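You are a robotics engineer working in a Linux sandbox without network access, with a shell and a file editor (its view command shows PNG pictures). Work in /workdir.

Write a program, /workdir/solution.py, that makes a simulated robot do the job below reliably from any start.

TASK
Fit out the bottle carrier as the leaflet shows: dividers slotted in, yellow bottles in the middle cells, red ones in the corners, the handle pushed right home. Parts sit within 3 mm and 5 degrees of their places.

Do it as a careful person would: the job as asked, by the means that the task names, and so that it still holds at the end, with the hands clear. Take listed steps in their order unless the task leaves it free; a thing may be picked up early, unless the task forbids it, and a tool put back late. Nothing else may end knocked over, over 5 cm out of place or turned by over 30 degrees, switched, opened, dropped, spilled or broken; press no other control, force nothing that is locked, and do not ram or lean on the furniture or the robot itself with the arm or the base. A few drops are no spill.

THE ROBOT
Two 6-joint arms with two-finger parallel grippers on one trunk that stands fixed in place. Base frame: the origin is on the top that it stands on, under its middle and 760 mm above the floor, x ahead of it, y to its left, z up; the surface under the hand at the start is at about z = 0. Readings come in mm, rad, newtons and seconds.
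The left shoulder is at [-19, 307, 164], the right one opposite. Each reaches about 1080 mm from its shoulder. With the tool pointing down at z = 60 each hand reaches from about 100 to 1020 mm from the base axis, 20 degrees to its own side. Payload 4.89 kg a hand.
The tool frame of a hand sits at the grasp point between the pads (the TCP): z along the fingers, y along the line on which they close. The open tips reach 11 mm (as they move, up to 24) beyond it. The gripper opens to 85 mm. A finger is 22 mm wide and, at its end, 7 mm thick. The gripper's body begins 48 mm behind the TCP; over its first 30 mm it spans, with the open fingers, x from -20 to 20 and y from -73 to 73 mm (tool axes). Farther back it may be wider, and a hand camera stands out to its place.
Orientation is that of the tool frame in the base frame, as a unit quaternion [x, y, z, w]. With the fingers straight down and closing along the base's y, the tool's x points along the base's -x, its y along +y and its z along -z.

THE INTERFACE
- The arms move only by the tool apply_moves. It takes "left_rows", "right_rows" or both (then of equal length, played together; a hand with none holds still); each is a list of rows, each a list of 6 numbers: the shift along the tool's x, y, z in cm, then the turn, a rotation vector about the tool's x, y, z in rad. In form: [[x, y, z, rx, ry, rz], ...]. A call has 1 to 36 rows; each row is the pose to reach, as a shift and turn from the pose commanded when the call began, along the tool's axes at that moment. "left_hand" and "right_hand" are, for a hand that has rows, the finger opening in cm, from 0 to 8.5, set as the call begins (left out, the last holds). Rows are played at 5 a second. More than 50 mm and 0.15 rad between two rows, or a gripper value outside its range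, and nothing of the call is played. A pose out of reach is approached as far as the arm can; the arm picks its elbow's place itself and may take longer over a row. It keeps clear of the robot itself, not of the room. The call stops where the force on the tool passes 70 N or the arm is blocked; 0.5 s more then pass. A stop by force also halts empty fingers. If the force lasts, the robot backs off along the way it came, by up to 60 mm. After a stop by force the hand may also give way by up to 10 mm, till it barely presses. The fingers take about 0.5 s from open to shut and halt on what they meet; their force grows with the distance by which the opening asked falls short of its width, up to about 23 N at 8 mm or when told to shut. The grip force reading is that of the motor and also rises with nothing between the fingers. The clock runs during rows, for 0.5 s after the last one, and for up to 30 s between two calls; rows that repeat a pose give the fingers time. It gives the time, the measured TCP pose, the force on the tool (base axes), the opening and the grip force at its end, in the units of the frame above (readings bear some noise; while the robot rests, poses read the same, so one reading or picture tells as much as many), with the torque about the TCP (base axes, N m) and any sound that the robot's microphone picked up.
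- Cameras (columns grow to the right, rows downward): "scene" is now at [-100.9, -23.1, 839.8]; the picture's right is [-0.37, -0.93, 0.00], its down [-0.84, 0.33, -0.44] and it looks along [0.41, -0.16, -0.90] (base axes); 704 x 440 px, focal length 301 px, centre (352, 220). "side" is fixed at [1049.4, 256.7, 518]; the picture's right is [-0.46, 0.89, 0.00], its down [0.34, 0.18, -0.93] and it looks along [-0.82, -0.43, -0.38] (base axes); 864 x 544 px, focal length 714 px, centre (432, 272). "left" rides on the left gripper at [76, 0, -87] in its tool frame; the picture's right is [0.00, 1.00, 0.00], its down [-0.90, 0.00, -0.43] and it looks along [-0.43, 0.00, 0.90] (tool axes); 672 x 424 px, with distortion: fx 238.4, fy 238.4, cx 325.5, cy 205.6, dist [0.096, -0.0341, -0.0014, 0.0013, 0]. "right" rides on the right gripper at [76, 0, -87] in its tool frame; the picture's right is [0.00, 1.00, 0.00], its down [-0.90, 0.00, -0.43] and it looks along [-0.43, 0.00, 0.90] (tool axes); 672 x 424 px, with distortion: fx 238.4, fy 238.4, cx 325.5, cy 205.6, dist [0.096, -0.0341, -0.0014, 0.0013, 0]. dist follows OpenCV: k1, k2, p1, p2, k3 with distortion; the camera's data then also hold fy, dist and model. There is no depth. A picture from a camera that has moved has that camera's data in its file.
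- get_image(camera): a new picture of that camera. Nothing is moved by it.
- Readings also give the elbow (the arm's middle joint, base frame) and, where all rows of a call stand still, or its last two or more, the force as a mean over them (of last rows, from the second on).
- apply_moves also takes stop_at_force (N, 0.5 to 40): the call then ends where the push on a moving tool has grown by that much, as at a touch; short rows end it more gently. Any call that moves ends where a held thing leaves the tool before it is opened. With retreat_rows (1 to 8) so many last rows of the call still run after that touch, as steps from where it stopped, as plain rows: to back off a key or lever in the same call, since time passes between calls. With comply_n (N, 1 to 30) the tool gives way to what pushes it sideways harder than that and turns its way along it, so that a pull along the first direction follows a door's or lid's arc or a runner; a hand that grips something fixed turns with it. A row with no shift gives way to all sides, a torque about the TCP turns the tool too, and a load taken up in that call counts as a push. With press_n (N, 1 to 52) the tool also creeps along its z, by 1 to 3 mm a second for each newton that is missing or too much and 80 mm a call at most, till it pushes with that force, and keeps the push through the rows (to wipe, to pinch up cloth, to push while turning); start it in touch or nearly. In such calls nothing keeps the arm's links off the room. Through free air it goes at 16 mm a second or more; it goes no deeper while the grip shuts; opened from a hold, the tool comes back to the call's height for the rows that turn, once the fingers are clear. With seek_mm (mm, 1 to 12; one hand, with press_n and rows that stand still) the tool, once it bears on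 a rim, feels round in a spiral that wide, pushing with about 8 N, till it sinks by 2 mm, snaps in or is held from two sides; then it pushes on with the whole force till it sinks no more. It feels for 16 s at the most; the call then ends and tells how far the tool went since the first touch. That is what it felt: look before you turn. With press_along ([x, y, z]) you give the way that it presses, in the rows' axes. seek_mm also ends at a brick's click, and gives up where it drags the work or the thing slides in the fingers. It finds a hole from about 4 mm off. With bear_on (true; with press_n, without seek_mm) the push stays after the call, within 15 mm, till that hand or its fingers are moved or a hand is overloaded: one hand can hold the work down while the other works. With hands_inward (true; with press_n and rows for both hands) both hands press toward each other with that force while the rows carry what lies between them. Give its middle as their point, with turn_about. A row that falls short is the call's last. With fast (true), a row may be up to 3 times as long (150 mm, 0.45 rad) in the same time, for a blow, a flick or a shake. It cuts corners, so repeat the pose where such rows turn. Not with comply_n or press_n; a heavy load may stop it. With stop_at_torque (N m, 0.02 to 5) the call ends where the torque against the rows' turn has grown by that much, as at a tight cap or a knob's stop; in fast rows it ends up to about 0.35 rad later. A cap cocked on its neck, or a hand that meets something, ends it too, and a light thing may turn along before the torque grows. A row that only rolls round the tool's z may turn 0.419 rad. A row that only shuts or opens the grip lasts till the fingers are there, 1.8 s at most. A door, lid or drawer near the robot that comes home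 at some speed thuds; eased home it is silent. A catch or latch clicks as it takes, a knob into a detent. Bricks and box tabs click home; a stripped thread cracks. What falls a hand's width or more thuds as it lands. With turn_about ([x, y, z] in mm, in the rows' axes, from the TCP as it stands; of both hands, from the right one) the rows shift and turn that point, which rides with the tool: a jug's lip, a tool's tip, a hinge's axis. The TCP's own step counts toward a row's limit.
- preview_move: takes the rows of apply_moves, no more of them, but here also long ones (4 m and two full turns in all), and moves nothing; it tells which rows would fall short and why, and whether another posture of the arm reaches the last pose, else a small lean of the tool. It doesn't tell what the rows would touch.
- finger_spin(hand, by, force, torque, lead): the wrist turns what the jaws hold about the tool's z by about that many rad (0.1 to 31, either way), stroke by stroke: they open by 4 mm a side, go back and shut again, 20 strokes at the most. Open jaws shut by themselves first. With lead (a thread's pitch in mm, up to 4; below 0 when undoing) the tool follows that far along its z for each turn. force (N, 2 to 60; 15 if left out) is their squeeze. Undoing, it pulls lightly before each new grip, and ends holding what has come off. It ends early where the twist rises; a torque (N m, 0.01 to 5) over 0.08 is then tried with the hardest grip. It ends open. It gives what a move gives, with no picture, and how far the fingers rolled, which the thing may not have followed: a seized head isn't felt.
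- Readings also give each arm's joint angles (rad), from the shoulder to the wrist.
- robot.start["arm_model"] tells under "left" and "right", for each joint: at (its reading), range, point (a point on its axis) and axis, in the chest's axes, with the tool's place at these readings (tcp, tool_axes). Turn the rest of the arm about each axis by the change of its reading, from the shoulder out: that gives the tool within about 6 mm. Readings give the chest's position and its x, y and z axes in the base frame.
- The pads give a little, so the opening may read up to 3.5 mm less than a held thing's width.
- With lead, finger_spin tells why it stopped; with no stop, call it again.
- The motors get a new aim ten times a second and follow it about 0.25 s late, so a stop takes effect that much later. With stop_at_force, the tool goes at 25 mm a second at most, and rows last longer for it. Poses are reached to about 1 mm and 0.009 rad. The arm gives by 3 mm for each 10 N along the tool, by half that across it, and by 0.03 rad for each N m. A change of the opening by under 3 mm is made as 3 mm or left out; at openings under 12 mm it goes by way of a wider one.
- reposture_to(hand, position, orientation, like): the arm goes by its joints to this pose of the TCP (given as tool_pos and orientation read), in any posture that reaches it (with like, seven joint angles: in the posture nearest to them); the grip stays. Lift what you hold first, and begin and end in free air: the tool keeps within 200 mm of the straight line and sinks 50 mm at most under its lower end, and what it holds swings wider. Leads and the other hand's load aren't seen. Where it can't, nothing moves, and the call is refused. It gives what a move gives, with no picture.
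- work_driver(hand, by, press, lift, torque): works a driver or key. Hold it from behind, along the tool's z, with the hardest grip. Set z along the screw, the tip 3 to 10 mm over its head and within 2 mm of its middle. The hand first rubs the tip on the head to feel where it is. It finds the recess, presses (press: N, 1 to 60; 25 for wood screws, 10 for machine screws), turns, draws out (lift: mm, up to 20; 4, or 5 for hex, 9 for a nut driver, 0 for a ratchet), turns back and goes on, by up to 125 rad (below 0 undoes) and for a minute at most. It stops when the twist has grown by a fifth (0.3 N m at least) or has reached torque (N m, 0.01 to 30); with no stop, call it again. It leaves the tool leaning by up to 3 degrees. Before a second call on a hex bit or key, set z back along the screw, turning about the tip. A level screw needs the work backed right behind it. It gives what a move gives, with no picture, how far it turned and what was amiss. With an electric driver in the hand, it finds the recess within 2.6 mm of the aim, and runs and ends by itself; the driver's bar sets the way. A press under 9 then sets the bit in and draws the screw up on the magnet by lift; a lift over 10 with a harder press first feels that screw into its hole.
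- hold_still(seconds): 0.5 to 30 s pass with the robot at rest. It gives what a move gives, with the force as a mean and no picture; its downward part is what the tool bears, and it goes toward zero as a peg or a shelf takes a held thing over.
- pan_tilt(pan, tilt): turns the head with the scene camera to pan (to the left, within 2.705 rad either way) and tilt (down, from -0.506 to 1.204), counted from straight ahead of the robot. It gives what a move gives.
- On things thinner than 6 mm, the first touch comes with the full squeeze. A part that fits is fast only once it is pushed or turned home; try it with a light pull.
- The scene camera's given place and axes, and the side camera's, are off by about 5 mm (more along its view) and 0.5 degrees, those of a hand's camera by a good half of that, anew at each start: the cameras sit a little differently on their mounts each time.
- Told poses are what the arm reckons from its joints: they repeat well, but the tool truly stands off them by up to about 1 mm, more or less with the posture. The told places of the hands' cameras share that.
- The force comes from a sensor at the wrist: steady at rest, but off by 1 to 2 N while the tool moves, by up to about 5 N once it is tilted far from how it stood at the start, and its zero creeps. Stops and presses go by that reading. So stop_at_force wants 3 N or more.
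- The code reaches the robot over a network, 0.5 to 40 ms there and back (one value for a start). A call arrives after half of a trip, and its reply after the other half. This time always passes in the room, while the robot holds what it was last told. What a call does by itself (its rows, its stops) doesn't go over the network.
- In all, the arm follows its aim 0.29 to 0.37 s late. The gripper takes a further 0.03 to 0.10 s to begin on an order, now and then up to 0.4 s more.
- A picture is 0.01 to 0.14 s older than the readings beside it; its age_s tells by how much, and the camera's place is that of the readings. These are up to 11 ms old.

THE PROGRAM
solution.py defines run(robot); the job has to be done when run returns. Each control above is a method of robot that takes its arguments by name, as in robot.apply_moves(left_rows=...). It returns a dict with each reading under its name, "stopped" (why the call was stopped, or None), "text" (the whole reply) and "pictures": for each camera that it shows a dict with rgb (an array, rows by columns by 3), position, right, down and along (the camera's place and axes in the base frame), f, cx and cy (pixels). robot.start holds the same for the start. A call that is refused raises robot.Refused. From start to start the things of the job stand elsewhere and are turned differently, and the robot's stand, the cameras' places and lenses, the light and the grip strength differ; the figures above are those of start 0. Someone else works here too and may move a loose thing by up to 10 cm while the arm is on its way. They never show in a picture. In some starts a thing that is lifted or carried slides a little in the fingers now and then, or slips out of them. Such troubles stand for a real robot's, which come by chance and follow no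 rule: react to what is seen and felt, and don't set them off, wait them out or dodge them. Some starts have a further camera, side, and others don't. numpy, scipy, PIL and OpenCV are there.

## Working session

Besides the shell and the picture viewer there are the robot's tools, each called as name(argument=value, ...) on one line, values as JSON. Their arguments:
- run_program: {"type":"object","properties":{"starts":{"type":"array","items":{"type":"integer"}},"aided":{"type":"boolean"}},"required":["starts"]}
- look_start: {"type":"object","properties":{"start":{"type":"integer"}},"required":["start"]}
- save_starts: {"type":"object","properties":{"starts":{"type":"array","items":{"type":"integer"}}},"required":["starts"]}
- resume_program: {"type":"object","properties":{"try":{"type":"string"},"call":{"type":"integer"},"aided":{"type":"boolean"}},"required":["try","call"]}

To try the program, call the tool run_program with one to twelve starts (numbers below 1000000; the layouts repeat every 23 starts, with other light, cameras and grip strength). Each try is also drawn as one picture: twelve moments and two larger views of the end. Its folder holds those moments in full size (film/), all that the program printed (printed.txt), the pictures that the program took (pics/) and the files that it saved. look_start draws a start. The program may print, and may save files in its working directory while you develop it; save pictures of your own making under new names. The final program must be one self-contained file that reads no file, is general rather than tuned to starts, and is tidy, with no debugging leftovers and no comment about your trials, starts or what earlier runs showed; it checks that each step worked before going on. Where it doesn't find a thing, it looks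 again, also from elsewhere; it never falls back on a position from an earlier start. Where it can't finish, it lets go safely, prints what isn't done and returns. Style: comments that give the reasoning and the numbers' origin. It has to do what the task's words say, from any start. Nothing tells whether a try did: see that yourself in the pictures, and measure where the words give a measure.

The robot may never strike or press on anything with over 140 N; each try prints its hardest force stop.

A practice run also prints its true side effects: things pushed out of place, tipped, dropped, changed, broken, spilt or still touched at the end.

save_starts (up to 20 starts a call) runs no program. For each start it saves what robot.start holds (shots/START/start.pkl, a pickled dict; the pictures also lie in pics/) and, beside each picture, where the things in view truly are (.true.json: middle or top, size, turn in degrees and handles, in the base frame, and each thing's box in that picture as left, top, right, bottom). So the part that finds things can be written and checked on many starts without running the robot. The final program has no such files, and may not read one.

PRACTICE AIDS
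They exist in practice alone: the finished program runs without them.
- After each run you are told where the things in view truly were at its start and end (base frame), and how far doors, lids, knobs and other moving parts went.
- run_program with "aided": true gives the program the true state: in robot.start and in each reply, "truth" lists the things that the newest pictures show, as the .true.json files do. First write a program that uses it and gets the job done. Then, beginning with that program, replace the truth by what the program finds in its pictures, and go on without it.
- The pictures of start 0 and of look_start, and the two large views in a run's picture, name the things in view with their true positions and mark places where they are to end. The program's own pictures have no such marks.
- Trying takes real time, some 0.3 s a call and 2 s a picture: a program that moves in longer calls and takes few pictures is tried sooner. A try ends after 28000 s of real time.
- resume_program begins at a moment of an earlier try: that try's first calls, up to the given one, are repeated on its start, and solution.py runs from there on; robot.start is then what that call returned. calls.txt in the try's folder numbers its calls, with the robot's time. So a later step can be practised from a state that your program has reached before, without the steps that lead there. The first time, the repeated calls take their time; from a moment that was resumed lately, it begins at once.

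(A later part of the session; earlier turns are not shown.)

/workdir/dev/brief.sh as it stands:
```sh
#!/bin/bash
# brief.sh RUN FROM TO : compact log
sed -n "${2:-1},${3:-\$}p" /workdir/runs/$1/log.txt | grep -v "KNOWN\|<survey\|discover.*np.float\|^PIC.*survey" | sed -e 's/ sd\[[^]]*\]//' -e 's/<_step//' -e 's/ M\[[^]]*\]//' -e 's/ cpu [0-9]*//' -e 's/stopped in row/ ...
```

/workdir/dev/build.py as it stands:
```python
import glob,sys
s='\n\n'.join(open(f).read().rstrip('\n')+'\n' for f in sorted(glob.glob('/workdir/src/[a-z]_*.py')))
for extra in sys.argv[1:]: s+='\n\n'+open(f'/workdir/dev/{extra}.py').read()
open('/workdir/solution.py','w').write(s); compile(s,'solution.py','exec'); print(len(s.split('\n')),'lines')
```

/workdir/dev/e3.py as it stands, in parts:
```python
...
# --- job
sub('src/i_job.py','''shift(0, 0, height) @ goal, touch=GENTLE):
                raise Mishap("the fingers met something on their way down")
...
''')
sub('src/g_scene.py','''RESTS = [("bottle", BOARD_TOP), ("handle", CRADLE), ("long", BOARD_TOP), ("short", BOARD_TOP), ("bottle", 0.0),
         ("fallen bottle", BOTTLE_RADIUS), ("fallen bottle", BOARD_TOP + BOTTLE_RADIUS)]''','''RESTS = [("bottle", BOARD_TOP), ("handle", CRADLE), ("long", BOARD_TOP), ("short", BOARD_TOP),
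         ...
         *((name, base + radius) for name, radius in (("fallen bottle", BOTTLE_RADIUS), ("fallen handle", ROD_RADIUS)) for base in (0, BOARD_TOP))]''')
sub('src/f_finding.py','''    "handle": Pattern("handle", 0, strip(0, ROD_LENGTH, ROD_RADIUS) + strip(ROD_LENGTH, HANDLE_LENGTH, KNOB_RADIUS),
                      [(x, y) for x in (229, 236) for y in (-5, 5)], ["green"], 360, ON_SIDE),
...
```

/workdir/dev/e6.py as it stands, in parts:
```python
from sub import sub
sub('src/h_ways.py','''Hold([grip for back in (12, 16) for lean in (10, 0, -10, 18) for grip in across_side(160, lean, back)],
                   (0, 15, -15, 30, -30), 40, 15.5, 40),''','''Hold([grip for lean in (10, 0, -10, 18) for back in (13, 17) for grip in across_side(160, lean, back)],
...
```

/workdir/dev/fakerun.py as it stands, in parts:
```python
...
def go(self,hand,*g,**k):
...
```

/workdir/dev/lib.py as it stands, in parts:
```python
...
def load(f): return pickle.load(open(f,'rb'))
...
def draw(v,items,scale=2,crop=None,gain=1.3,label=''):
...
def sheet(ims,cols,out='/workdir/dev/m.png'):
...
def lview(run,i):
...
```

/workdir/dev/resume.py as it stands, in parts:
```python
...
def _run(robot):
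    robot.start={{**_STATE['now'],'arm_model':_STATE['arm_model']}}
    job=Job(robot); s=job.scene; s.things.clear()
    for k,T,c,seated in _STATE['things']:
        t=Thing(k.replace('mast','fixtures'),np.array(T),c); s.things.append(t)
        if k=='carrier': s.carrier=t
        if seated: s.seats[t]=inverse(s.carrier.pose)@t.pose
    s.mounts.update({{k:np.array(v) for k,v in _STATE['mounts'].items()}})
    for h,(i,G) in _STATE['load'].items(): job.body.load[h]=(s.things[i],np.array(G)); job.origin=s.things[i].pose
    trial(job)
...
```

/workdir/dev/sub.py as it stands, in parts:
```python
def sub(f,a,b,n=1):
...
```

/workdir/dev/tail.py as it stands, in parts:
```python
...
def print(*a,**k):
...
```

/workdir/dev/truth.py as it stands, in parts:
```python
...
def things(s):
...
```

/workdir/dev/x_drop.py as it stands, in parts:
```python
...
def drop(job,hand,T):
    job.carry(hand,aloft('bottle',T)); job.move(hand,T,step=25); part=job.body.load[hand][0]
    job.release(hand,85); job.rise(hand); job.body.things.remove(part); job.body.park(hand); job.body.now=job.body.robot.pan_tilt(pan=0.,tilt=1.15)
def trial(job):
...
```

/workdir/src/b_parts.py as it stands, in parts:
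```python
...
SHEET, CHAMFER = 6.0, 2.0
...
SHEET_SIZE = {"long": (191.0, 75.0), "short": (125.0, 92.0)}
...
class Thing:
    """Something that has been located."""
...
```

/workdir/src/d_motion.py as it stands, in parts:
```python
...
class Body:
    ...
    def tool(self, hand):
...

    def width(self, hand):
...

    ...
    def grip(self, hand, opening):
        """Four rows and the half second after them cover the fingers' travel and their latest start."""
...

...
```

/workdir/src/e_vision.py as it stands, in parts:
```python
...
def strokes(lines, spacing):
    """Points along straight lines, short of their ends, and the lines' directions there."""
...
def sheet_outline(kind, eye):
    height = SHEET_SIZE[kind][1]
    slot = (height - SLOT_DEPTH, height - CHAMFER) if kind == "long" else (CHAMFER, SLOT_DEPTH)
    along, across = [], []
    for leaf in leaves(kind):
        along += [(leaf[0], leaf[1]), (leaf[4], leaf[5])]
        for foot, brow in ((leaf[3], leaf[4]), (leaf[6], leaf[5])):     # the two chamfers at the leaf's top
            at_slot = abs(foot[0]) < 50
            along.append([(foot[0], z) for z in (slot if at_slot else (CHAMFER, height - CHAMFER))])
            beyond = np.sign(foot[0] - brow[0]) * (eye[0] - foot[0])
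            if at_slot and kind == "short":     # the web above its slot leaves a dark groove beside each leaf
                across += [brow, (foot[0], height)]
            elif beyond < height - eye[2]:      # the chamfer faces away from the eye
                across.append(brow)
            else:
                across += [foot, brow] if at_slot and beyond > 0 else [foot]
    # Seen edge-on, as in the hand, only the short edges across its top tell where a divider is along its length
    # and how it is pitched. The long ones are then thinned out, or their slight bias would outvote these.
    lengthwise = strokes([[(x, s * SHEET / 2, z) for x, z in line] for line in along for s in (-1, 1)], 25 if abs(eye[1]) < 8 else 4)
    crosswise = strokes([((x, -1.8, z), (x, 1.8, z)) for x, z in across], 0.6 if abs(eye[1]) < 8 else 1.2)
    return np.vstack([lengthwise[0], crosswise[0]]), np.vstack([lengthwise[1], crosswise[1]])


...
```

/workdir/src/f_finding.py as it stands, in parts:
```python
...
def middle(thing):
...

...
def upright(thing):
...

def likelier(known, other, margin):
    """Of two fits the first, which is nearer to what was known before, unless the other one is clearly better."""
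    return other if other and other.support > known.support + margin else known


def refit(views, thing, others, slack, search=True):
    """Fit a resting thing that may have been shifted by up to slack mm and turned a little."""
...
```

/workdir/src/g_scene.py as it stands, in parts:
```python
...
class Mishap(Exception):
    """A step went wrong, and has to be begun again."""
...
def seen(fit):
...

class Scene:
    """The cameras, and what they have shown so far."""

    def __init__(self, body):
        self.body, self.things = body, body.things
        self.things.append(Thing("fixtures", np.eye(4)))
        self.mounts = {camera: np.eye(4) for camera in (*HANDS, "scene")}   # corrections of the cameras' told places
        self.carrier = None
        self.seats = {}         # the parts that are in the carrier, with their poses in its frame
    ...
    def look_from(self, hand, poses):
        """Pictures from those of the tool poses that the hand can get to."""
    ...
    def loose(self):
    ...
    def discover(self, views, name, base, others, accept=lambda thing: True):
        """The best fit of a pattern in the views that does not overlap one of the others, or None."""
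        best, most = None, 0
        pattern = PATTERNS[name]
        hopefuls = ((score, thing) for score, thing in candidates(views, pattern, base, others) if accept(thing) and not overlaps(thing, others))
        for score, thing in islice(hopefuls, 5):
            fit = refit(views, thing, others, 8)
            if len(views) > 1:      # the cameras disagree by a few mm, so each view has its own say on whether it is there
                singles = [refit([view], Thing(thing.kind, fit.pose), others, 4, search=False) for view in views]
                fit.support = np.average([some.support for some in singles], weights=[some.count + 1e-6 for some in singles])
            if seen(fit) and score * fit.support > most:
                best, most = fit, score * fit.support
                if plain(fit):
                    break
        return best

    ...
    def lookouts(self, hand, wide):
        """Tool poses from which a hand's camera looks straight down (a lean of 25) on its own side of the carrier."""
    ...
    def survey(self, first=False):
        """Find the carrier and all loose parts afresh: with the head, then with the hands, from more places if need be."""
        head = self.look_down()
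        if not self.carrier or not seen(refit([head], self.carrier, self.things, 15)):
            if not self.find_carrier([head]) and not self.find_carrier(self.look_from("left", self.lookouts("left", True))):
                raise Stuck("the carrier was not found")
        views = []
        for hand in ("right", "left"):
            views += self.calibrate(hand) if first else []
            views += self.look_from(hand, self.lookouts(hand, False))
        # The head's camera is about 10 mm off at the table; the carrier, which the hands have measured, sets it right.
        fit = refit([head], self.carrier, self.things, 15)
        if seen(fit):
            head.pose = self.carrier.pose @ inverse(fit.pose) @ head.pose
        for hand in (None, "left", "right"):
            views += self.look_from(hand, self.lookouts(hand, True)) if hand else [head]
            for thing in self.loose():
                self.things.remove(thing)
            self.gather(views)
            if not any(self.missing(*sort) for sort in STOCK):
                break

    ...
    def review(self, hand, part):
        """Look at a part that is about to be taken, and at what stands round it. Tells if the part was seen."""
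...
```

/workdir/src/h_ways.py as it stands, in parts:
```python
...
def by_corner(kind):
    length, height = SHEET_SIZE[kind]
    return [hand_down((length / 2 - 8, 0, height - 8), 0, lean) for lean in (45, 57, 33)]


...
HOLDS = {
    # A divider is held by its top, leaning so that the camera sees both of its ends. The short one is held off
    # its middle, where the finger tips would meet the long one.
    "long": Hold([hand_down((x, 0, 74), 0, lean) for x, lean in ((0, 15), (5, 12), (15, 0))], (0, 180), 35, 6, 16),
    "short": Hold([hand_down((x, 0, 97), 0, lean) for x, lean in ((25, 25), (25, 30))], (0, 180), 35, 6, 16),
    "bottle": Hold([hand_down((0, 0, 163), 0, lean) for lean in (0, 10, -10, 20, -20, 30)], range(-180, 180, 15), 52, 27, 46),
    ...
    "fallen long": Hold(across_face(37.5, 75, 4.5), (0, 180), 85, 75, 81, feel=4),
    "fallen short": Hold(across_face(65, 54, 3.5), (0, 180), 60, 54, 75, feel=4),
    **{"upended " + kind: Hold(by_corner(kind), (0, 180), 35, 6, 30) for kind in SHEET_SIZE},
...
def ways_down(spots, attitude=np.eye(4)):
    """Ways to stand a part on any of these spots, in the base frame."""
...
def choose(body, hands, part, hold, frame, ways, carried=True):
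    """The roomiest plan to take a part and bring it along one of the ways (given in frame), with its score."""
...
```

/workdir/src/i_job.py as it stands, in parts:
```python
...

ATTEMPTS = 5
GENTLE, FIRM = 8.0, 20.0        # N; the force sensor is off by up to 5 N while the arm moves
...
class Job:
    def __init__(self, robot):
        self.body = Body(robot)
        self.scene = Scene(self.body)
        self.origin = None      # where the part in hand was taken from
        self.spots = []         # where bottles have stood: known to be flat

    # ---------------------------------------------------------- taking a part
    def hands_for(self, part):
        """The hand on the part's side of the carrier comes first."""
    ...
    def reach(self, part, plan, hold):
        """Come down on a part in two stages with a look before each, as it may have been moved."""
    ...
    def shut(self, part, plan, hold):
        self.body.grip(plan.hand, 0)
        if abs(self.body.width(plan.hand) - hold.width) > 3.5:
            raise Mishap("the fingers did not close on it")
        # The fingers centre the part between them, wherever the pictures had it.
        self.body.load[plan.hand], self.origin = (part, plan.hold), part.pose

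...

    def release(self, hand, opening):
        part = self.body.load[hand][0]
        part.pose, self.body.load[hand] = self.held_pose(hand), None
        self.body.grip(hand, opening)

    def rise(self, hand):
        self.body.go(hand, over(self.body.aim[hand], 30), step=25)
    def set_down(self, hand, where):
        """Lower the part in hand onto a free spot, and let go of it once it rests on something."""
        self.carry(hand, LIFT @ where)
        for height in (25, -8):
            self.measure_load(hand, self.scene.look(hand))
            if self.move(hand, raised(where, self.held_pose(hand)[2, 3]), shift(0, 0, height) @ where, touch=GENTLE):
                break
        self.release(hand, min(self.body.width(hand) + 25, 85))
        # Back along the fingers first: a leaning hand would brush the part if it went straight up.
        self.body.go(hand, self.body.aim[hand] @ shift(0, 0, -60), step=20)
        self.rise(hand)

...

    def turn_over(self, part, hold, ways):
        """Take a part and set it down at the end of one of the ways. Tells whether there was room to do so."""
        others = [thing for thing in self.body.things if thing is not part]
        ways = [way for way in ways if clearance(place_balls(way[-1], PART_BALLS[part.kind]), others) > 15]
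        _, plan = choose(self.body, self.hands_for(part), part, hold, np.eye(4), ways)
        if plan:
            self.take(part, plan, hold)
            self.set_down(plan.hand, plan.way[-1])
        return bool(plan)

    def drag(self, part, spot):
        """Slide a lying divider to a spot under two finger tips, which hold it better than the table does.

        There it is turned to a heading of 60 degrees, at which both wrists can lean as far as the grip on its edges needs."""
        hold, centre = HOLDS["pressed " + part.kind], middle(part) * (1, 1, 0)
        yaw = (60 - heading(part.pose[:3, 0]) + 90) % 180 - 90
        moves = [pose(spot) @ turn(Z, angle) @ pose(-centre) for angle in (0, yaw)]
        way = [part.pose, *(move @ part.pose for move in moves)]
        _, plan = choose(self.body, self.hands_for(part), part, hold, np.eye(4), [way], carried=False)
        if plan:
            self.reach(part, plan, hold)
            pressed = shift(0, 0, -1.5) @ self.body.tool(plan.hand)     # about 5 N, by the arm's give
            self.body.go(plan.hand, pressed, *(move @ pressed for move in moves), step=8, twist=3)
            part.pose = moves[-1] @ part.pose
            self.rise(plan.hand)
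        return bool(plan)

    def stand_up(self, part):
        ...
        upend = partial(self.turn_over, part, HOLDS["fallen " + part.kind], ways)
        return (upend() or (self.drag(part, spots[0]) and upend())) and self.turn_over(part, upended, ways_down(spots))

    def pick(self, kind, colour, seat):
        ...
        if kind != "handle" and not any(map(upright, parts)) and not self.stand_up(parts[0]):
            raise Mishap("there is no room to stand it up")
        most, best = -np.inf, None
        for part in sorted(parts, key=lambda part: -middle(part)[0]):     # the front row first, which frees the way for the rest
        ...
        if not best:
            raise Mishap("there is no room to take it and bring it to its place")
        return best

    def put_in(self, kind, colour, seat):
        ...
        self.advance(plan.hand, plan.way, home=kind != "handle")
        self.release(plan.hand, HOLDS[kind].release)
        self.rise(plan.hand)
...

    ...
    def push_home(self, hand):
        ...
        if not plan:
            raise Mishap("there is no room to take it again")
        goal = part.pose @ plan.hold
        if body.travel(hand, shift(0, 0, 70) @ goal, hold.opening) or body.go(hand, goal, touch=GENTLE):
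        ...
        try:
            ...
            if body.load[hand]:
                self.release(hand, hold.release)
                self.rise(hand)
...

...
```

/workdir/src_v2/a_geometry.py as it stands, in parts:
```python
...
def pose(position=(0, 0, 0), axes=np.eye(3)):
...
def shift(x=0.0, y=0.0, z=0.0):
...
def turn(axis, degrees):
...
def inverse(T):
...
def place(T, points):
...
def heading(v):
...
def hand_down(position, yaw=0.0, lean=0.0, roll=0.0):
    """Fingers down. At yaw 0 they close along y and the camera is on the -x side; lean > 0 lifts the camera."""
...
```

View /workdir/dev/m.png

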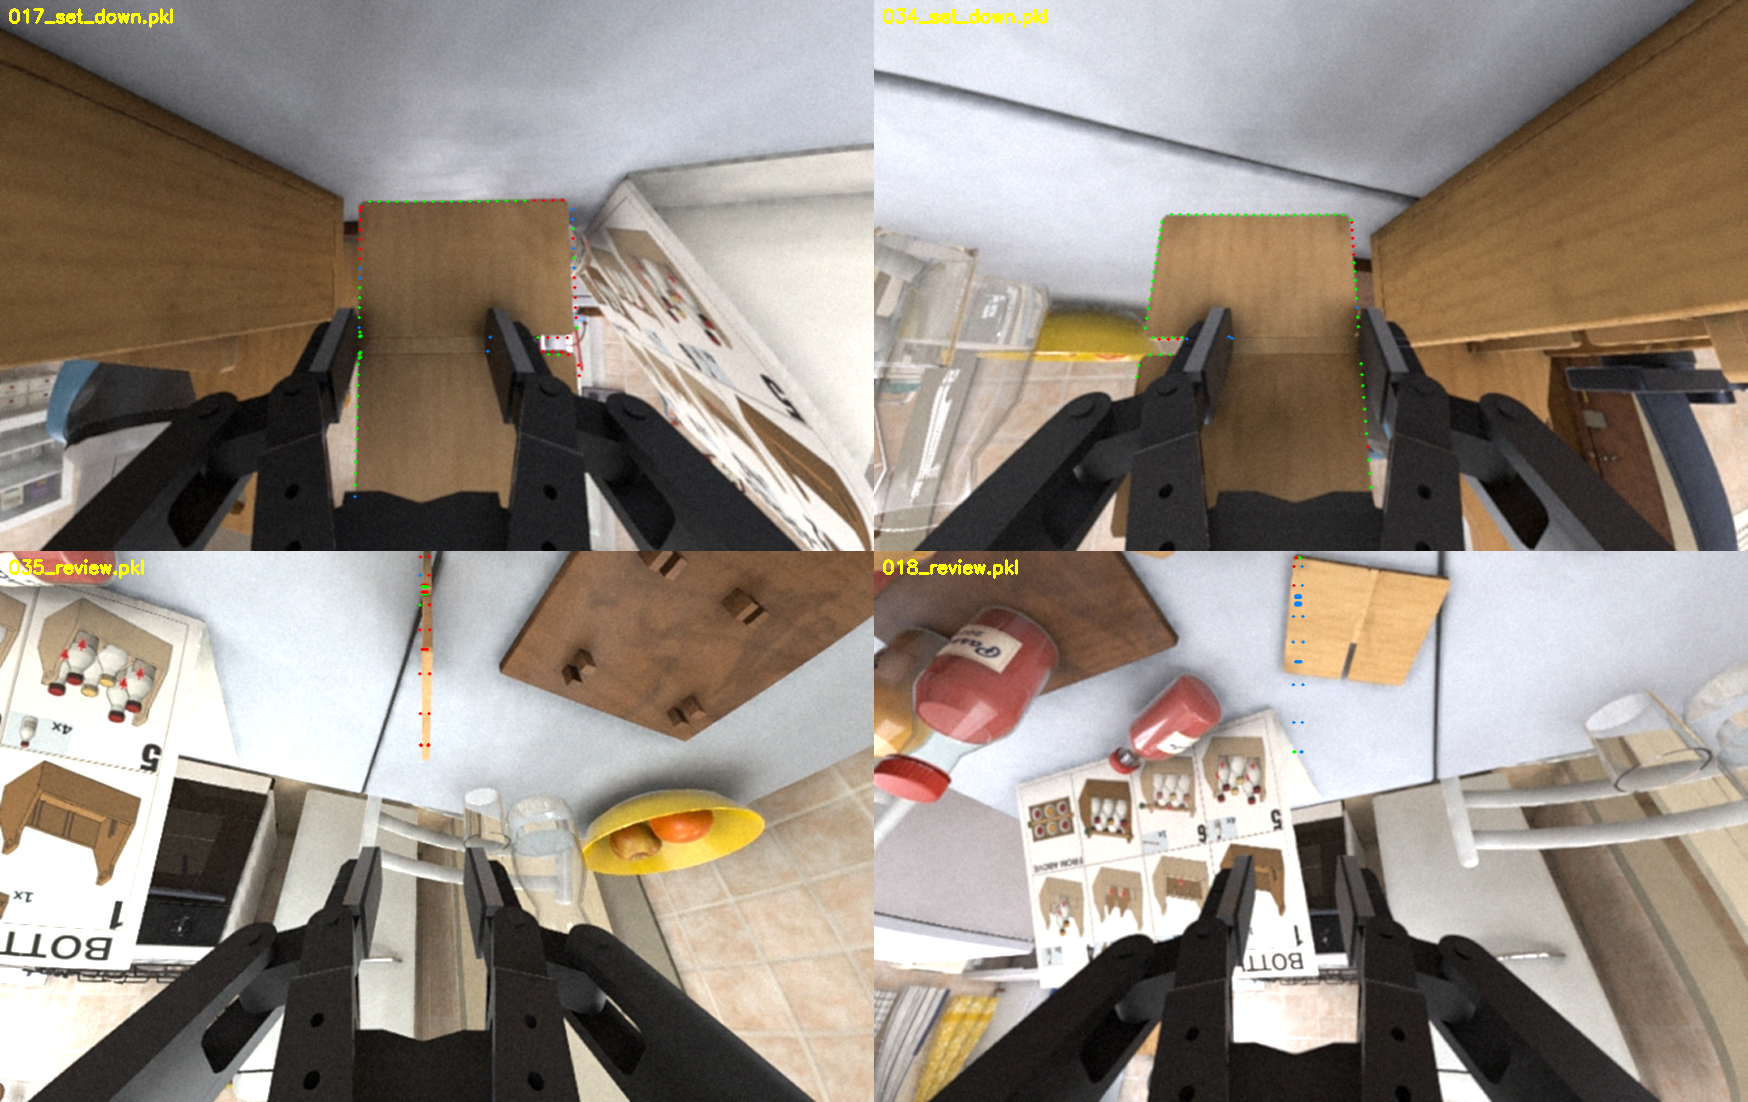

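```bash
cd /workdir/dev && cat > e.py <<'EOF'
from sub import sub
J='src/i_job.py'
sub(J,'''        """Slide a lying divider to a spot under two finger tips, which hold it better than the table does.

        There it is turned to a heading of 60 degrees, at which both wrists can lean as far as the grip on its edges needs."""
        hold, centre = HOLDS["pressed " + part.kind], middle(part) * (1, 1, 0)
        yaw = (60 - heading(part.pose[:3, 0]) + 90) % 180 - 90
        moves = [pose(spot) @ turn(Z, angle) @ pose(-centre) for angle in (0, yaw)]
        way = [part.pose, *(move @ part.pose for move in moves)]
        _, plan = choose(self.body, self.hands_for(part), part, hold, np.eye(4), [way], carried=False)
        if plan:
            self.reach(part, plan, hold)
            pressed = shift(0, 0, -1.5) @ self.body.tool(plan.hand)     # about 5 N, by the arm's give
            self.body.go(plan.hand, pressed, *(move @ pressed for move in moves), step=8, twist=3)
            part.pose = moves[-1] @ part.pose
''','''        """Slide a lying divider to a spot under two finger tips, which hold it better than the table does."""
        hold, across = HOLDS["pressed " + part.kind], pose(spot - middle(part) * (1, 1, 0))
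        _, plan = choose(self.body, self.hands_for(part), part, hold, np.eye(4), [[part.pose, across @ part.pose]], carried=False)
        if plan:
            self.reach(part, plan, hold)
            pressed = shift(0, 0, -1.5) @ self.body.tool(plan.hand)     # about 5 N, by the arm's give
            self.body.go(plan.hand, pressed, across @ pressed, step=8)
            part.pose = across @ part.pose
''')
sub(J,'''        self.origin = None      # where the part in hand was taken from
''','''        self.origin = None      # where the part in hand was taken from
        self.hold = None        # and how it is held
''')
sub(J,'''self.body.load[plan.hand], self.origin = (part, plan.hold), part.pose''','''self.body.load[plan.hand], self.origin, self.hold = (part, plan.hold), part.pose, hold''')
sub(J,'''    def release(self, hand, opening):''','''    def release(self, hand):''')
sub(J,'''        self.body.grip(hand, opening)

    def rise''','''        self.body.grip(hand, self.hold.release)

    def rise''')
sub(J,'''        self.release(hand, min(self.body.width(hand) + 25, 85))
        # Back along the fingers first: a leaning hand would brush the part if it went straight up.
        self.body.go(hand, self.body.aim[hand] @ shift(0, 0, -60), step=20)
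''','''        self.release(hand)
        # Off the part the way the fingers came onto it, then back along them: a leaning hand must not brush it as it rises.
        off = pose(10 * (where @ inverse(self.origin))[:3, 2]) @ self.body.aim[hand]
        self.body.go(hand, off, off @ shift(0, 0, -50), step=20)
''')
sub(J,'self.release(plan.hand, HOLDS[kind].release)','self.release(plan.hand)')
sub(J,'self.release(hand, hold.release)','self.release(hand)')
sub(J,'''        return (upend() or (self.drag(part, spots[0]) and upend())) and self.turn_over(part, upended, ways_down(spots))''',
'''        return (on_end(part) or upend() or (self.drag(part, spots[0]) and upend())) and self.turn_over(part, upended, ways_down(spots))''')
sub(J,'ATTEMPTS = 5','ATTEMPTS = 8')
H='src/h_ways.py'
sub(H,'''    length, height = SHEET_SIZE[kind]
    return [hand_down((length / 2 - 8, 0, height - 8), 0, lean) for lean in (45, 57, 33)]''',
'''    """Grips on a divider's top corner, with the camera uppermost while it stands on its other end."""
    length, height = SHEET_SIZE[kind]
    return [hand_down((length / 2 - 8, 0, height - 8), 180, -lean) for lean in (45, 57, 33)]''')
sub(H,'60, 54, 75, feel=4','60, 54, 60, feel=4')
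sub('src/f_finding.py','''def likelier(''','''def on_end(thing):
    return thing.kind in SHEET_SIZE and abs(thing.pose[2, 0]) > 0.9


def likelier(''')
G='src/g_scene.py'
sub(G,'''        for hand in (None, "left", "right"):
            views += self.look_from(hand, self.lookouts(hand, True)) if hand else [head]
            for thing in self.loose():
                self.things.remove(thing)
''','''        upended = [thing for thing in self.loose() if on_end(thing)]    # only the hands stand a divider so
        for hand in (None, "left", "right"):
            views += self.look_from(hand, self.lookouts(hand, True)) if hand else [head]
            for thing in self.loose():
                self.things.remove(thing)
            self.things += [thing for thing in upended if seen(refit(views, thing, self.things, 4))]
''')
EOF
python e.py; sed -i 's/job.release(hand,85)/job.hold=job.hold._replace(release=85); job.release(hand)/' x_drop.py
sed -i "s/job.origin=s.things\[i\].pose/job.origin=s.things[i].pose; job.hold=HOLDS[s.things[i].kind]/" resume.py
(timeout 300 python t_fall.py 1 8 > /tmp/f1.txt 2>&1 &) ; timeout 300 python t_fall.py 2 12 > /tmp/f2.txt 2>&1; sleep 5; cat /tmp/f1.txt /tmp/f2.txt
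python - <<'EOF'
from lib import *
V=[lview('027_start6',i) for i in range(36,41)]
p=[t for t in lview('027_start6',35).things if t.kind=='short' and on_end(t)][0]
oth=[t for t in V[-1].things if not (t.kind=='short' and on_end(t))]
f=refit(V[1:],p,oth,4); print(f.support,f.count,middle(Thing('short',f.pose)))
for v in V: f=refit([v],p,oth,4); print(v.name,f.support,f.count)
EOF
```

```text
8 long 346 101 288 l-inf lL1/0 lL6/45 lL11/45 lR8/15 ok cpu 3 t 151
3 long 375 29 96 lL5/45 lL11/33 lL8/15 ok cpu 2 t 124
3 short 380 -46 174 sR2/30 sR7/33 sL5/25 ok cpu 3 t 152
0 short 413 -20 26 s-inf sR6/0 sL4/37 sR7/33 sL5/25 ok cpu 18 t 175
3 long 410 27 262 lL5/37 lR10/33 lL8/15 ok cpu 3 t 129
0 long 387 -49 68 lR6/45 lL11/45 lR8/15 ok cpu 2 t 135
3 short 431 -63 170 s-inf sR3/0 sR2/30 sR8/33 sR5/25 ok cpu 8 t 170
8 short 401 83 166 sL4/45 sR8/33 sR5/25 ok cpu 3 t 148
3 short 420 -53 36 s-inf sR6/0 sR4/37 sL11/33 sL5/25 ok cpu 12 t 167
3 short 392 -43 173 s-inf sR6/0 sR2/30 sR8/33 sL5/25 ok cpu 2 t 179
12 short 400 104 -12 sL4/45 sR11/45 sL5/25 ok cpu 3 t 139
8 short 368 22 187 sL3/37 sR8/33 sR5/25 ok cpu 3 t 132
3 short 432 15 147 s-inf sL5/0 sR3/37 sR8/33 sR5/25 ok cpu 3 t 175
0 short 401 3 177 s-inf sL6/0 sL2/30 sR8/33 sR5/25 ok cpu 3 t 173
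3 long 378 91 306 lL6/45 lL11/45 lR8/15 ok cpu 3 t 137
0 short 406 -9 175 s-inf sR6/0 sR2/30 sR7/33 sR5/25 ok cpu 3 t 175
0 short 429 80 182 sL4/45 sR8/33 sL5/25 ok cpu 3 t 150
3 short 414 3 165 s-inf sL5/0 sL3/30 sR7/33 sR5/25 ok cpu 3 t 171
0 short 396 -50 178 s-inf sR6/0 sL2/30 sR8/33 sL5/25 ok cpu 3 t 184
3 short 380 18 204 sL4/45 sR8/33 sL5/25 ok cpu 3 t 133
0.6481372287537291 646 [389.94 -56.01  63.56]
/workdir/runs/027_start6/036_look_down.pkl 0.3542458248221212 180
/workdir/runs/027_start6/037_survey.pkl 0.7411259366406335 180
/workdir/runs/027_start6/038_survey.pkl 0.6674554704668674 188
/workdir/runs/027_start6/039_survey.pkl 0.6764716666959624 131
/workdir/runs/027_start6/040_survey.pkl 0.7848077590266863 147
```

```bash
cd /workdir/dev && python resume.py 022_start6 29 x_go
```

```text
1897 lines
try 022_start6 call 94
```

resume_program(try="022_start6", call=94, aided=true)

```text
start 6: the program ran to its end; ended at 660 s after 152 calls; force stops 0; side effects: none; picture: runs/028_start6/film.png
truly, at the start (base frame, mm): long divider middle [376.0, 159.0, 52.0], turned -92.0 degrees; short divider middle [253.0, 173.0, 60.0], turned -2.0 degrees; short divider middle [250.0, 83.0, 60.0], turned -2.0 degrees; carrier handle middle [149.0, 164.0, 31.0], turned 178.0 degrees; small red bottle middle [318.0, -409.0, 97.0], turned -107.0 degrees; small yellow bottle middle [304.0, -496.0, 97.0], turned -94.0 degrees; small red bottle middle [436.0, -365.0, 28.0], turned -162.0 degrees; small red bottle middle [223.0, -498.0, 97.0], turned -107.0 degrees; small yellow bottle middle [224.0, -321.0, 97.0], turned -90.0 degrees; small red bottle middle [224.0, -409.0, 97.0], turned -73.0 degrees; bottle carrier middle [225.0, -117.0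, 110.0], turned -90.0 degrees; bottle board middle [270.0, -409.0, 7.0], turned -90.0 degrees; divider board middle [271.0, 162.0, 19.0], turned -92.0 degrees; glass middle [606.0, 121.0, 45.0], turned 166.0 degrees; water carafe middle [610.0, 228.0, 105.0], turned 180.0 degrees; bottle carrier leaflet middle [561.0, -445.0, 133.0], turned -89.0 degrees
truly, at the end (base frame, mm): long divider middle [225.0, -117.0, 46.0], turned -90.0 degrees; short divider middle [391.0, -120.0, 63.0], turned -91.0 degrees; short divider middle [225.0, -150.0, 54.0], turned 0.0 degrees; carrier handle middle [149.0, 164.0, 31.0], turned 178.0 degrees; small red bottle middle [318.0, -409.0, 97.0], turned -107.0 degrees; small yellow bottle middle [304.0, -496.0, 97.0], turned -94.0 degrees; small red bottle middle [436.0, -365.0, 28.0], turned -162.0 degrees; small red bottle middle [223.0, -498.0, 97.0], turned -107.0 degrees; small yellow bottle middle [224.0, -321.0, 97.0], turned -90.0 degrees; small red bottle middle [224.0, -409.0, 97.0], turned -73.0 degrees; divider board middle [271.0, 162.0, 19.0], turned -92.0 degrees; water carafe middle [610.0, 228.0, 105.0], turned 180.0 degrees; glass middle [606.0, 121.0, 45.0], turned 166.0 degrees; orange middle [520.0, 413.0, 38.0], turned -177.0 degrees; fruit bowl middle [555.0, 403.0, 36.0], turned -180.0 degrees; bottle carrier middle [225.0, -117.0, 110.0], turned -90.0 degrees
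The short divider: it is not where it was. Looking again.
The short divider: there is no room to stand it up. Looking again.
The short divider: there is no room to stand it up. Looking again.
The short divider: there is no room to stand it up. Looking again.
The short divider: there is no room to stand it up. Looking again.
The short divider: there is no room to stand it up. Looking again.
The short divider: there is no room to stand it up. Looking again.
The short divider: there is no room to stand it up. Looking again.
Traceback (most recent call last):
  File "solution.py", line 1876, in run
    try: _run(_Logged(robot))
         ~~~~^^^^^^^^^^^^^^^^
  File "solution.py", line 1890, in _run
    trial(job)
    ~~~~~^^^^^
  File "solution.py", line 1896, in trial
    print('step done',job.step(left))
                      ~~~~~~~~^^^^^^
  File "solution.py", line 1868, in _step
    a=steps[0]; _log('=== STEP',a[:2],_r(a[2][:3,3])); return _step0(self,steps)
                                                              ~~~~~~^^^^^^^^^^^^
  File "solution.py", line 1792, in step
    raise Stuck(f"the {name(kind, colour)} could not be put in")
<run_path>.Stuck: the short divider could not be put in
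```

```bash
cd /workdir/dev && W=200 ./brief.sh 028_start6 | grep -v "f bottle\|f handle\|f carrier" | head -70;  python - <<'EOF'
from lib import *
ims=[]
for f in sorted(glob.glob('/workdir/runs/028_start6/*review.pkl'))[-2:]:
    v=lview('028_start6',int(os.path.basename(f)[:3]))
    ps=[t for t in v.things if t.kind=='short' and not upright(t)]
    ims.append(draw(v,[(ps[0],[t for t in v.things if t is not ps[0]])],1.3))
sheet(ims,2)
EOF
```

```text
  r t280.1 n15 f p[399.6,-286.1,730.2] F[3.2,-1.4,0.3] w85.3 travel<park<travel 
      discover bottle 5 None
      discover short 5 None
      discover bottle 5 None
      discover short 5 None
=== STEP ('short',None) [-33.0,0.0,8.0]
CHOSE short [410.0,-142.0,5.0] -inf None
CHOSE short [410.0,-142.0,5.0] 5.0 ('right',[0.0,-24.0,46.0],'lean',0.0)
  l t300.2 n15 f p[400.0,286.7,729.8] F[1.5,3.0,-1.1] w14.8 travel<park<travel 
  r t306.2 n26 f p[410.0,-141.3,267.8] F[-0.2,0.5,-0.6] w45.2 travel<reach<drag 
PIC 006_review right review<reach<drag
   f short s0.68 n156 [-0.1,0.2,-0.8,-0.4] ERR[-0.0,-0.9,1.4] tilt 90/90.0 dyaw -0.8 fit
   f short s0.69 n155 [-0.1,0.2,-1.1,-0.5] ERR[0.1,-0.6,1.4] tilt 90/90.0 dyaw -0.7 fit
   f short s0.69 n155 [0.1,1.7,-1.0,-0.4,-0.5,-0.3] ERR[-0.2,-0.7,-0.1] tilt 90/90.4 dyaw -0.7 fit
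  r t315.4 n11 f8.0 p[409.6,-141.1,84.0] F[-0.1,0.3,-0.2] w45.2 reach<drag<stand_up 
PIC 007_review right review<reach<drag
   f short s0.63 n137 [0.4,0.8,-0.7,0.1] ERR[-0.2,-0.1,0.6] tilt 90/90.0 dyaw -0.8 fit
   f short s0.71 n137 [0.4,0.8,-0.9,0.1] ERR[-0.2,0.0,0.6] tilt 90/90.0 dyaw -0.9 fit
   f short s0.76 n137 [0.6,1.3,-0.9,0.6,-0.0,-0.3] ERR[-0.4,0.1,0.1] tilt 90/89.4 dyaw -0.8 fit
  r t319.3 n8 f8.0 p[410.2,-139.3,31.9] F[0.2,0.4,0.8] w45.2 reach<drag<stand_up 
  r t320.8 n6 f5 p[410.2,-139.3,27.6] F[0.6,-0.4,1.6] w45.2 reach<drag<stand_up row 5: TOUCH
  r t323.5 n10 f p[391.7,-116.9,27.6] F[1.4,-2.4,5.6] w45.5 drag<stand_up<pick 
  r t326.9 n13 f p[390.1,-116.7,267.8] F[-0.4,0.8,0.0] w45.2 rise<drag<stand_up 
CHOSE short [391.0,-117.0,3.0] 2.3 ('right',[-0.0,-22.0,65.0],'lean',30.0)
  r t333.5 n28 f p[385.7,-134.4,267.6] F[-1.5,0.2,-0.9] w60.1 travel<reach<take 
PIC 008_review right review<reach<take
   f short s0.75 n126 [-1.2,-0.1,1.3,0.3] ERR[-0.5,-0.1,0.3] tilt 90/90.0 dyaw -0.0 fit
   f short s0.76 n126 [-1.6,-0.1,1.8,0.0] ERR[-0.3,-0.8,0.3] tilt 90/90.0 dyaw 0.3 fit
   f short s0.76 n125 [-1.6,-0.6,1.9,-0.2,0.0,0.2] ERR[-0.3,-0.8,0.8] tilt 90/90.2 dyaw 0.3 fit
  r t342.7 n11 f8.0 p[386.8,-136.7,80.1] F[-2.0,0.0,-0.1] w60.1 reach<take<turn_over 
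PIC 009_review right review<reach<take
   f short s0.71 n99 [-0.4,-0.3,0.3,-0.2] ERR[-0.2,-0.6,0.6] tilt 90/90.0 dyaw 0.2 fit
   f short s0.73 n99 [-0.5,-0.2,0.4,-0.2] ERR[-0.2,-0.6,0.6] tilt 90/90.0 dyaw 0.2 fit
   f short s0.72 n99 [-0.3,-0.3,0.3,0.1,-0.2,0.5] ERR[-0.3,-0.6,0.6] tilt 90/89.9 dyaw 0.2 fit
  r t346.6 n8 f8.0 p[387.3,-137.7,29.4] F[-2.2,0.0,-0.5] w60.1 reach<take<turn_over 
  r t348.4 n6 f5 p[388.2,-137.5,24.5] F[-1.6,-0.3,-0.2] w60.3 reach<take<turn_over row 6: TOUCH
  r t350.1 n4 f p[388.0,-137.7,25.7] F[-1.3,-0.2,3.4] w54.1 grip<shut<take 
  r t352.2 n7 f p[387.6,-137.7,64.1] F[-1.9,0.2,-1.0] w54.1 take<turn_over<stand_up 
  r t366.4 n29 f20.0 p[371.2,-96.0,299.5] F[-0.7,1.4,-1.1] w54.1 travel<carry<set_down 
  r t375.2 n10 f20.0 p[371.3,-96.5,102.2] F[-1.8,1.6,-1.7] w54.1 travel<carry<set_down 
PIC 010_set_down right set_down<turn_over<stand_up
   f short s0.61 n82 [1.6,-0.5,-1.6,0.0,1.2,0.0] ERR[-0.2,2.5,1.0] tilt 90/90.0 dyaw 40.5 measure_load
   f short s0.67 n82 [2.2,-0.7,0.1,0.2,-0.6,-0.1] ERR[-0.3,1.3,0.0] tilt 90/89.9 dyaw 33.3 measure_load
  r t377.5 n7 f8.0 p[371.1,-97.6,89.9] F[-1.1,1.6,-1.4] w54.1 set_down<turn_over<stand_up 
PIC 011_set_down right set_down<turn_over<stand_up
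   f short s0.80 n83 [-0.5,-0.0,0.7,0.1,0.1,-0.0] ERR[-0.6,1.4,-0.4] tilt 89/89.8 dyaw 31.0 measure_load
   f short s0.79 n86 [-0.7,-0.1,0.8,0.0,0.4,-0.0] ERR[-0.6,1.2,-0.4] tilt 89/89.8 dyaw -33.8 measure_load
  r t380.2 n7 f8.0 p[372.2,-96.7,64.4] F[-1.4,2.0,0.1] w54.1 set_down<turn_over<stand_up row 7: TOUCH
  r t381.9 n4 f p[372.2,-96.8,64.4] F[-1.0,1.8,-0.7] w60.1 grip<release<set_down 
  r t384.4 n9 f p[372.2,-43.6,89.7] F[-1.0,1.1,-1.1] w60.1 set_down<turn_over<stand_up 
  r t387.4 n11 f p[372.1,-43.1,267.9] F[-1.5,1.6,-1.3] w60.1 rise<set_down<turn_over 
CHOSE short [391.0,-119.0,62.0] 10.8 ('right',[-54.0,0.0,84.0],'lean',33.0)
  r t392.4 n20 f p[370.1,-78.9,251.7] F[0.6,1.2,0.0] w35.1 travel<reach<take 
  r t397.1 n20 f p[352.8,-118.4,268.5] F[2.1,-1.0,0.2] w35.1 travel<reach<take 
PIC 012_review right review<reach<take
   f short s0.26 n12 [-0.0,0.2,0.3,-0.1] ERR[-0.7,1.1,-0.9] tilt 90/89.9 dyaw -26.4 fit
   f short s0.79 n12 [-0.0,1.3,1.0,0.4] ERR[-1.5,0.1,-0.9] tilt 90/89.9 dyaw -26.4 fit
>>> The short divider: it is not where it was. Looking again.
  r t405.8 n28 f p[400.4,-285.4,729.9] F[3.0,-1.3,0.7] w35.1 travel<park<look_down 
  r t416.4 n15 f p[400.6,-286.3,730.2] F[2.8,-1.6,0.9] w35.1 travel<park<travel 
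   f short s0.48 n900 [-2.2,2.3,1.0,1.1] ERR[-1.5,-1.0,1.3] tilt 90/89.9 dyaw -26.4 fit
      discover bottle 5 None
      discover short 5 None
      discover bottle 5 None
      discover short 5 None
      discover fallen short 5 None
      discover fallen short 5 None
   f short s0.52 n1461 [-2.0,2.2,2.1,1.0] ERR[-2.6,-0.9,1.1] tilt 90/89.9 dyaw -26.4 fit
      discover bottle 9 None
      discover bottle 9 None
```

View /workdir/dev/m.png

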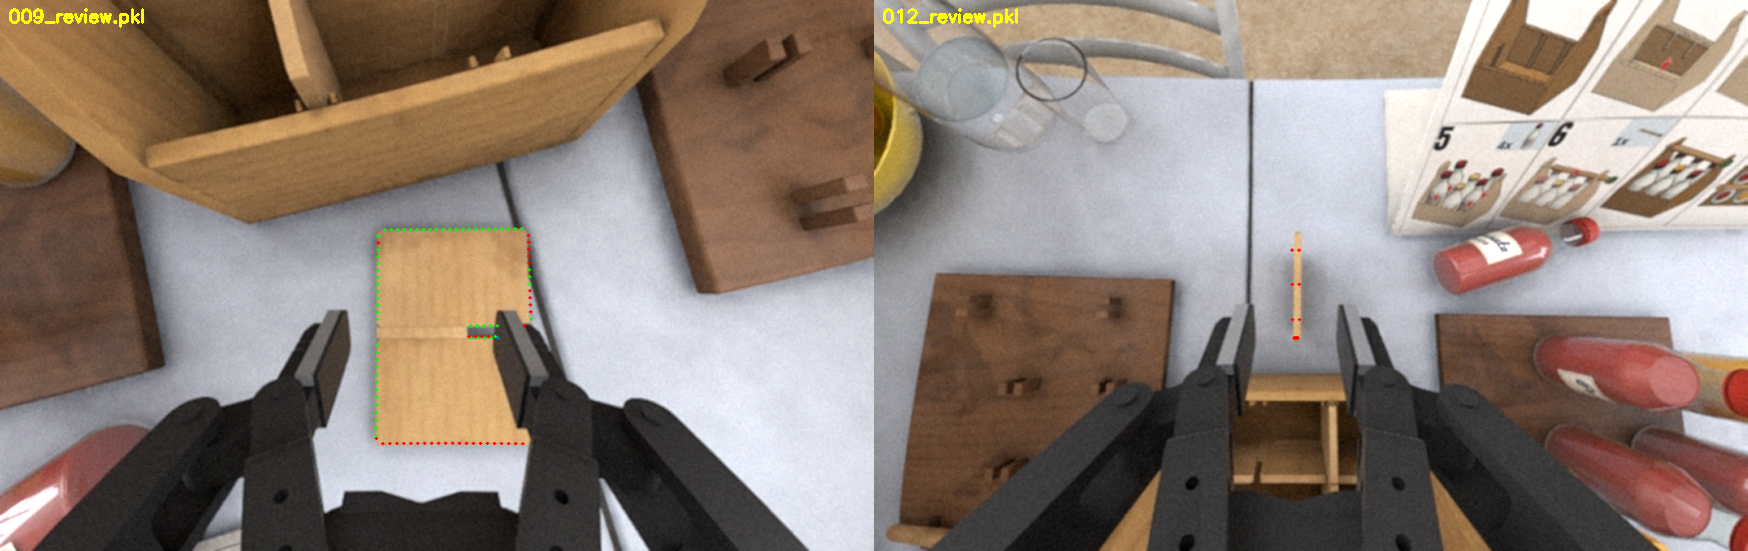

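```bash
cd /workdir/dev && cat > e.py <<'EOF'
from sub import sub
sub('src/e_vision.py','''    # Seen edge-on, as in the hand, only the short edges across its top tell where a divider is along its length
    # and how it is pitched. The long ones are then thinned out, or their slight bias would outvote these.
    lengthwise = strokes([[(x, s * SHEET / 2, z) for x, z in line] for line in along for s in (-1, 1)], 25 if abs(eye[1]) < 8 else 4)
    crosswise = strokes([((x, -1.8, z), (x, 1.8, z)) for x, z in across], 0.6 if abs(eye[1]) < 8 else 1.2)
''','''    # Seen edge-on from above, as in the hand, only the short edges across its top tell where a divider is along its
    # length and how it is pitched. The long ones are then thinned out, or their slight bias would outvote these.
    edge_on = abs(eye[1]) < 8 and eye[2] > height + 30
    lengthwise = strokes([[(x, s * SHEET / 2, z) for x, z in line] for line in along for s in (-1, 1)], 25 if edge_on else 4)
    crosswise = strokes([((x, -1.8, z), (x, 1.8, z)) for x, z in across], 0.6 if edge_on else 1.2)
''')
G='src/g_scene.py'
sub(G,'''            fit = refit(views, thing, others, 8)
            if len(views) > 1:      # the cameras disagree by a few mm, so each view has its own say on whether it is there
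                singles = [refit([view], Thing(thing.kind, fit.pose), others, 4, search=False) for view in views]
                fit.support = np.average([some.support for some in singles], weights=[some.count + 1e-6 for some in singles])
''','''            fit = verify(views, thing, others)
''')
sub(G,'seen(refit(views, thing, self.things, 4))','seen(verify(views, thing, self.things))')
sub(G,'''class Scene:''','''def verify(views, thing, others):
    """Fit a thing to all views. The cameras disagree by a few mm, so each view has its own say on whether it is there."""
    fit = refit(views, thing, others, 8)
    if len(views) > 1:
        singles = [refit([view], Thing(thing.kind, fit.pose), others, 4, search=False) for view in views]
        fit.support = np.average([some.support for some in singles], weights=[some.count + 1e-6 for some in singles])
    return fit


class Scene:''')
sub('src/h_ways.py','''    """Grips on a divider's top corner, with the camera uppermost while it stands on its other end."""
    length, height = SHEET_SIZE[kind]
    return [hand_down((length / 2 - 8, 0, height - 8), 180, -lean) for lean in (45, 57, 33)]''',
'''    """Grips on a divider's top corner; first those with the camera uppermost while it stands on its other end."""
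    length, height = SHEET_SIZE[kind]
    return [hand_down((length / 2 - 8, 0, height - 8), 0, lean) @ turn(Z, flip) for flip in (180, 0) for lean in (45, 57, 33)]''')
sub('src/i_job.py','''            raise Mishap("there is no room to stand it up")
''','''            raise self.no_room("stand it up")
''')
sub('src/i_job.py','''            raise Mishap("there is no room to take it and bring it to its place")
''','''            raise self.no_room("take it and bring it to its place")
''')
sub('src/i_job.py','''            raise Mishap("there is no room to take it again")
''','''            raise self.no_room("take it again")
''')
sub('src/i_job.py','''    def turn_over(self''','''    def no_room(self, purpose):
        """With no other grip left, those that have failed before get another chance."""
        self.body.shunned.clear()
        return Mishap(f"there is no room to {purpose}")

    def turn_over(self''')
EOF
python e.py;  python - <<'EOF'
from lib import *
for run,i in (('028_start6',12),('027_start6',35)):
  v=lview(run,i); p=[t for t in v.things if t.kind=='short' and on_end(t)][0]
  print(place(inverse(p.pose),v.pose[:3,3]))
  for sl,se in ((1.5,False),(8,True)):
    f=refit([v],p,v.things,sl,se); print(f.support,f.count,middle(Thing('short',f.pose)))
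V=[lview('028_start6',i) for i in range(14,18)]
p=[t for t in lview('028_start6',12).things if t.kind=='short' and on_end(t)][0]
oth=[t for t in V[-1].things if not (t.kind=='short' and on_end(t))]
f=verify(V,p,oth); print(f.support,f.count,middle(Thing('short',f.pose)))
EOF
python resume.py 028_start6 11 x_go; grep -n "" ../runs/028_start6/calls.txt | sed -n 120,135p
```

```text
[-323.22    0.25   67.9 ]
0.748694900347262 49 [ 390.41 -119.84   62.11]
0.8205271743713541 47 [ 389.58 -120.05   62.11]
[239.74  -0.21 193.25]
0.4971497969807319 53 [390.91 -55.05  61.14]
0.5423427314128516 53 [390.96 -54.7   61.07]
0.7688842256656951 720 [ 389.39 -121.1    64.3 ]
1909 lines
try 028_start6 call 27
120:120 348.4 s apply_moves
121:121 350.1 s apply_moves
122:122 352.2 s apply_moves
123:123 366.4 s apply_moves
124:124 375.2 s apply_moves
125:125 375.2 s get_image
126:126 377.5 s apply_moves
127:127 377.5 s get_image
128:128 380.2 s apply_moves
129:129 381.9 s apply_moves
130:130 384.4 s apply_moves
131:131 387.4 s apply_moves
132:132 392.4 s apply_moves
133:133 397.1 s apply_moves
134:134 397.2 s get_image
135:135 399.4 s apply_moves
```

```bash
cd /workdir/dev && python resume.py 028_start6 12 x_go
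```

```text
1909 lines
try 028_start6 call 29
```

resume_program(try="028_start6", call=134, aided=true)

```text
start 6: the program ran to its end; ended at 548 s after 52 calls; force stops 0; side effects: none; picture: runs/029_start6/film.png
truly, at the start (base frame, mm): long divider middle [376.0, 159.0, 52.0], turned -92.0 degrees; short divider middle [253.0, 173.0, 60.0], turned -2.0 degrees; short divider middle [250.0, 83.0, 60.0], turned -2.0 degrees; carrier handle middle [149.0, 164.0, 31.0], turned 178.0 degrees; small red bottle middle [318.0, -409.0, 97.0], turned -107.0 degrees; small yellow bottle middle [304.0, -496.0, 97.0], turned -94.0 degrees; small red bottle middle [436.0, -365.0, 28.0], turned -162.0 degrees; small red bottle middle [223.0, -498.0, 97.0], turned -107.0 degrees; small yellow bottle middle [224.0, -321.0, 97.0], turned -90.0 degrees; small red bottle middle [224.0, -409.0, 97.0], turned -73.0 degrees; bottle carrier middle [225.0, -117.0, 110.0], turned -90.0 degrees; bottle board middle [270.0, -409.0, 7.0], turned -90.0 degrees; divider board middle [271.0, 162.0, 19.0], turned -92.0 degrees; glass middle [606.0, 121.0, 45.0], turned 166.0 degrees; water carafe middle [610.0, 228.0, 105.0], turned 180.0 degrees; bottle carrier leaflet middle [561.0, -445.0, 133.0], turned -89.0 degrees
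truly, at the end (base frame, mm): long divider middle [225.0, -117.0, 46.0], turned -90.0 degrees; short divider middle [225.0, -84.0, 54.0], turned -1.0 degrees; short divider middle [225.0, -150.0, 54.0], turned -1.0 degrees; carrier handle middle [149.0, 164.0, 31.0], turned 178.0 degrees; small red bottle middle [318.0, -409.0, 97.0], turned -107.0 degrees; small yellow bottle middle [304.0, -496.0, 97.0], turned -94.0 degrees; small red bottle middle [436.0, -365.0, 28.0], turned -162.0 degrees; small red bottle middle [223.0, -498.0, 97.0], turned -107.0 degrees; small yellow bottle middle [224.0, -321.0, 97.0], turned -90.0 degrees; small red bottle middle [224.0, -409.0, 97.0], turned -73.0 degrees; bottle carrier middle [225.0, -117.0, 110.0], turned -90.0 degrees; divider board middle [271.0, 162.0, 19.0], turned -92.0 degrees; bottle board middle [270.0, -409.0, 7.0], turned -90.0 degrees
step done 0
```

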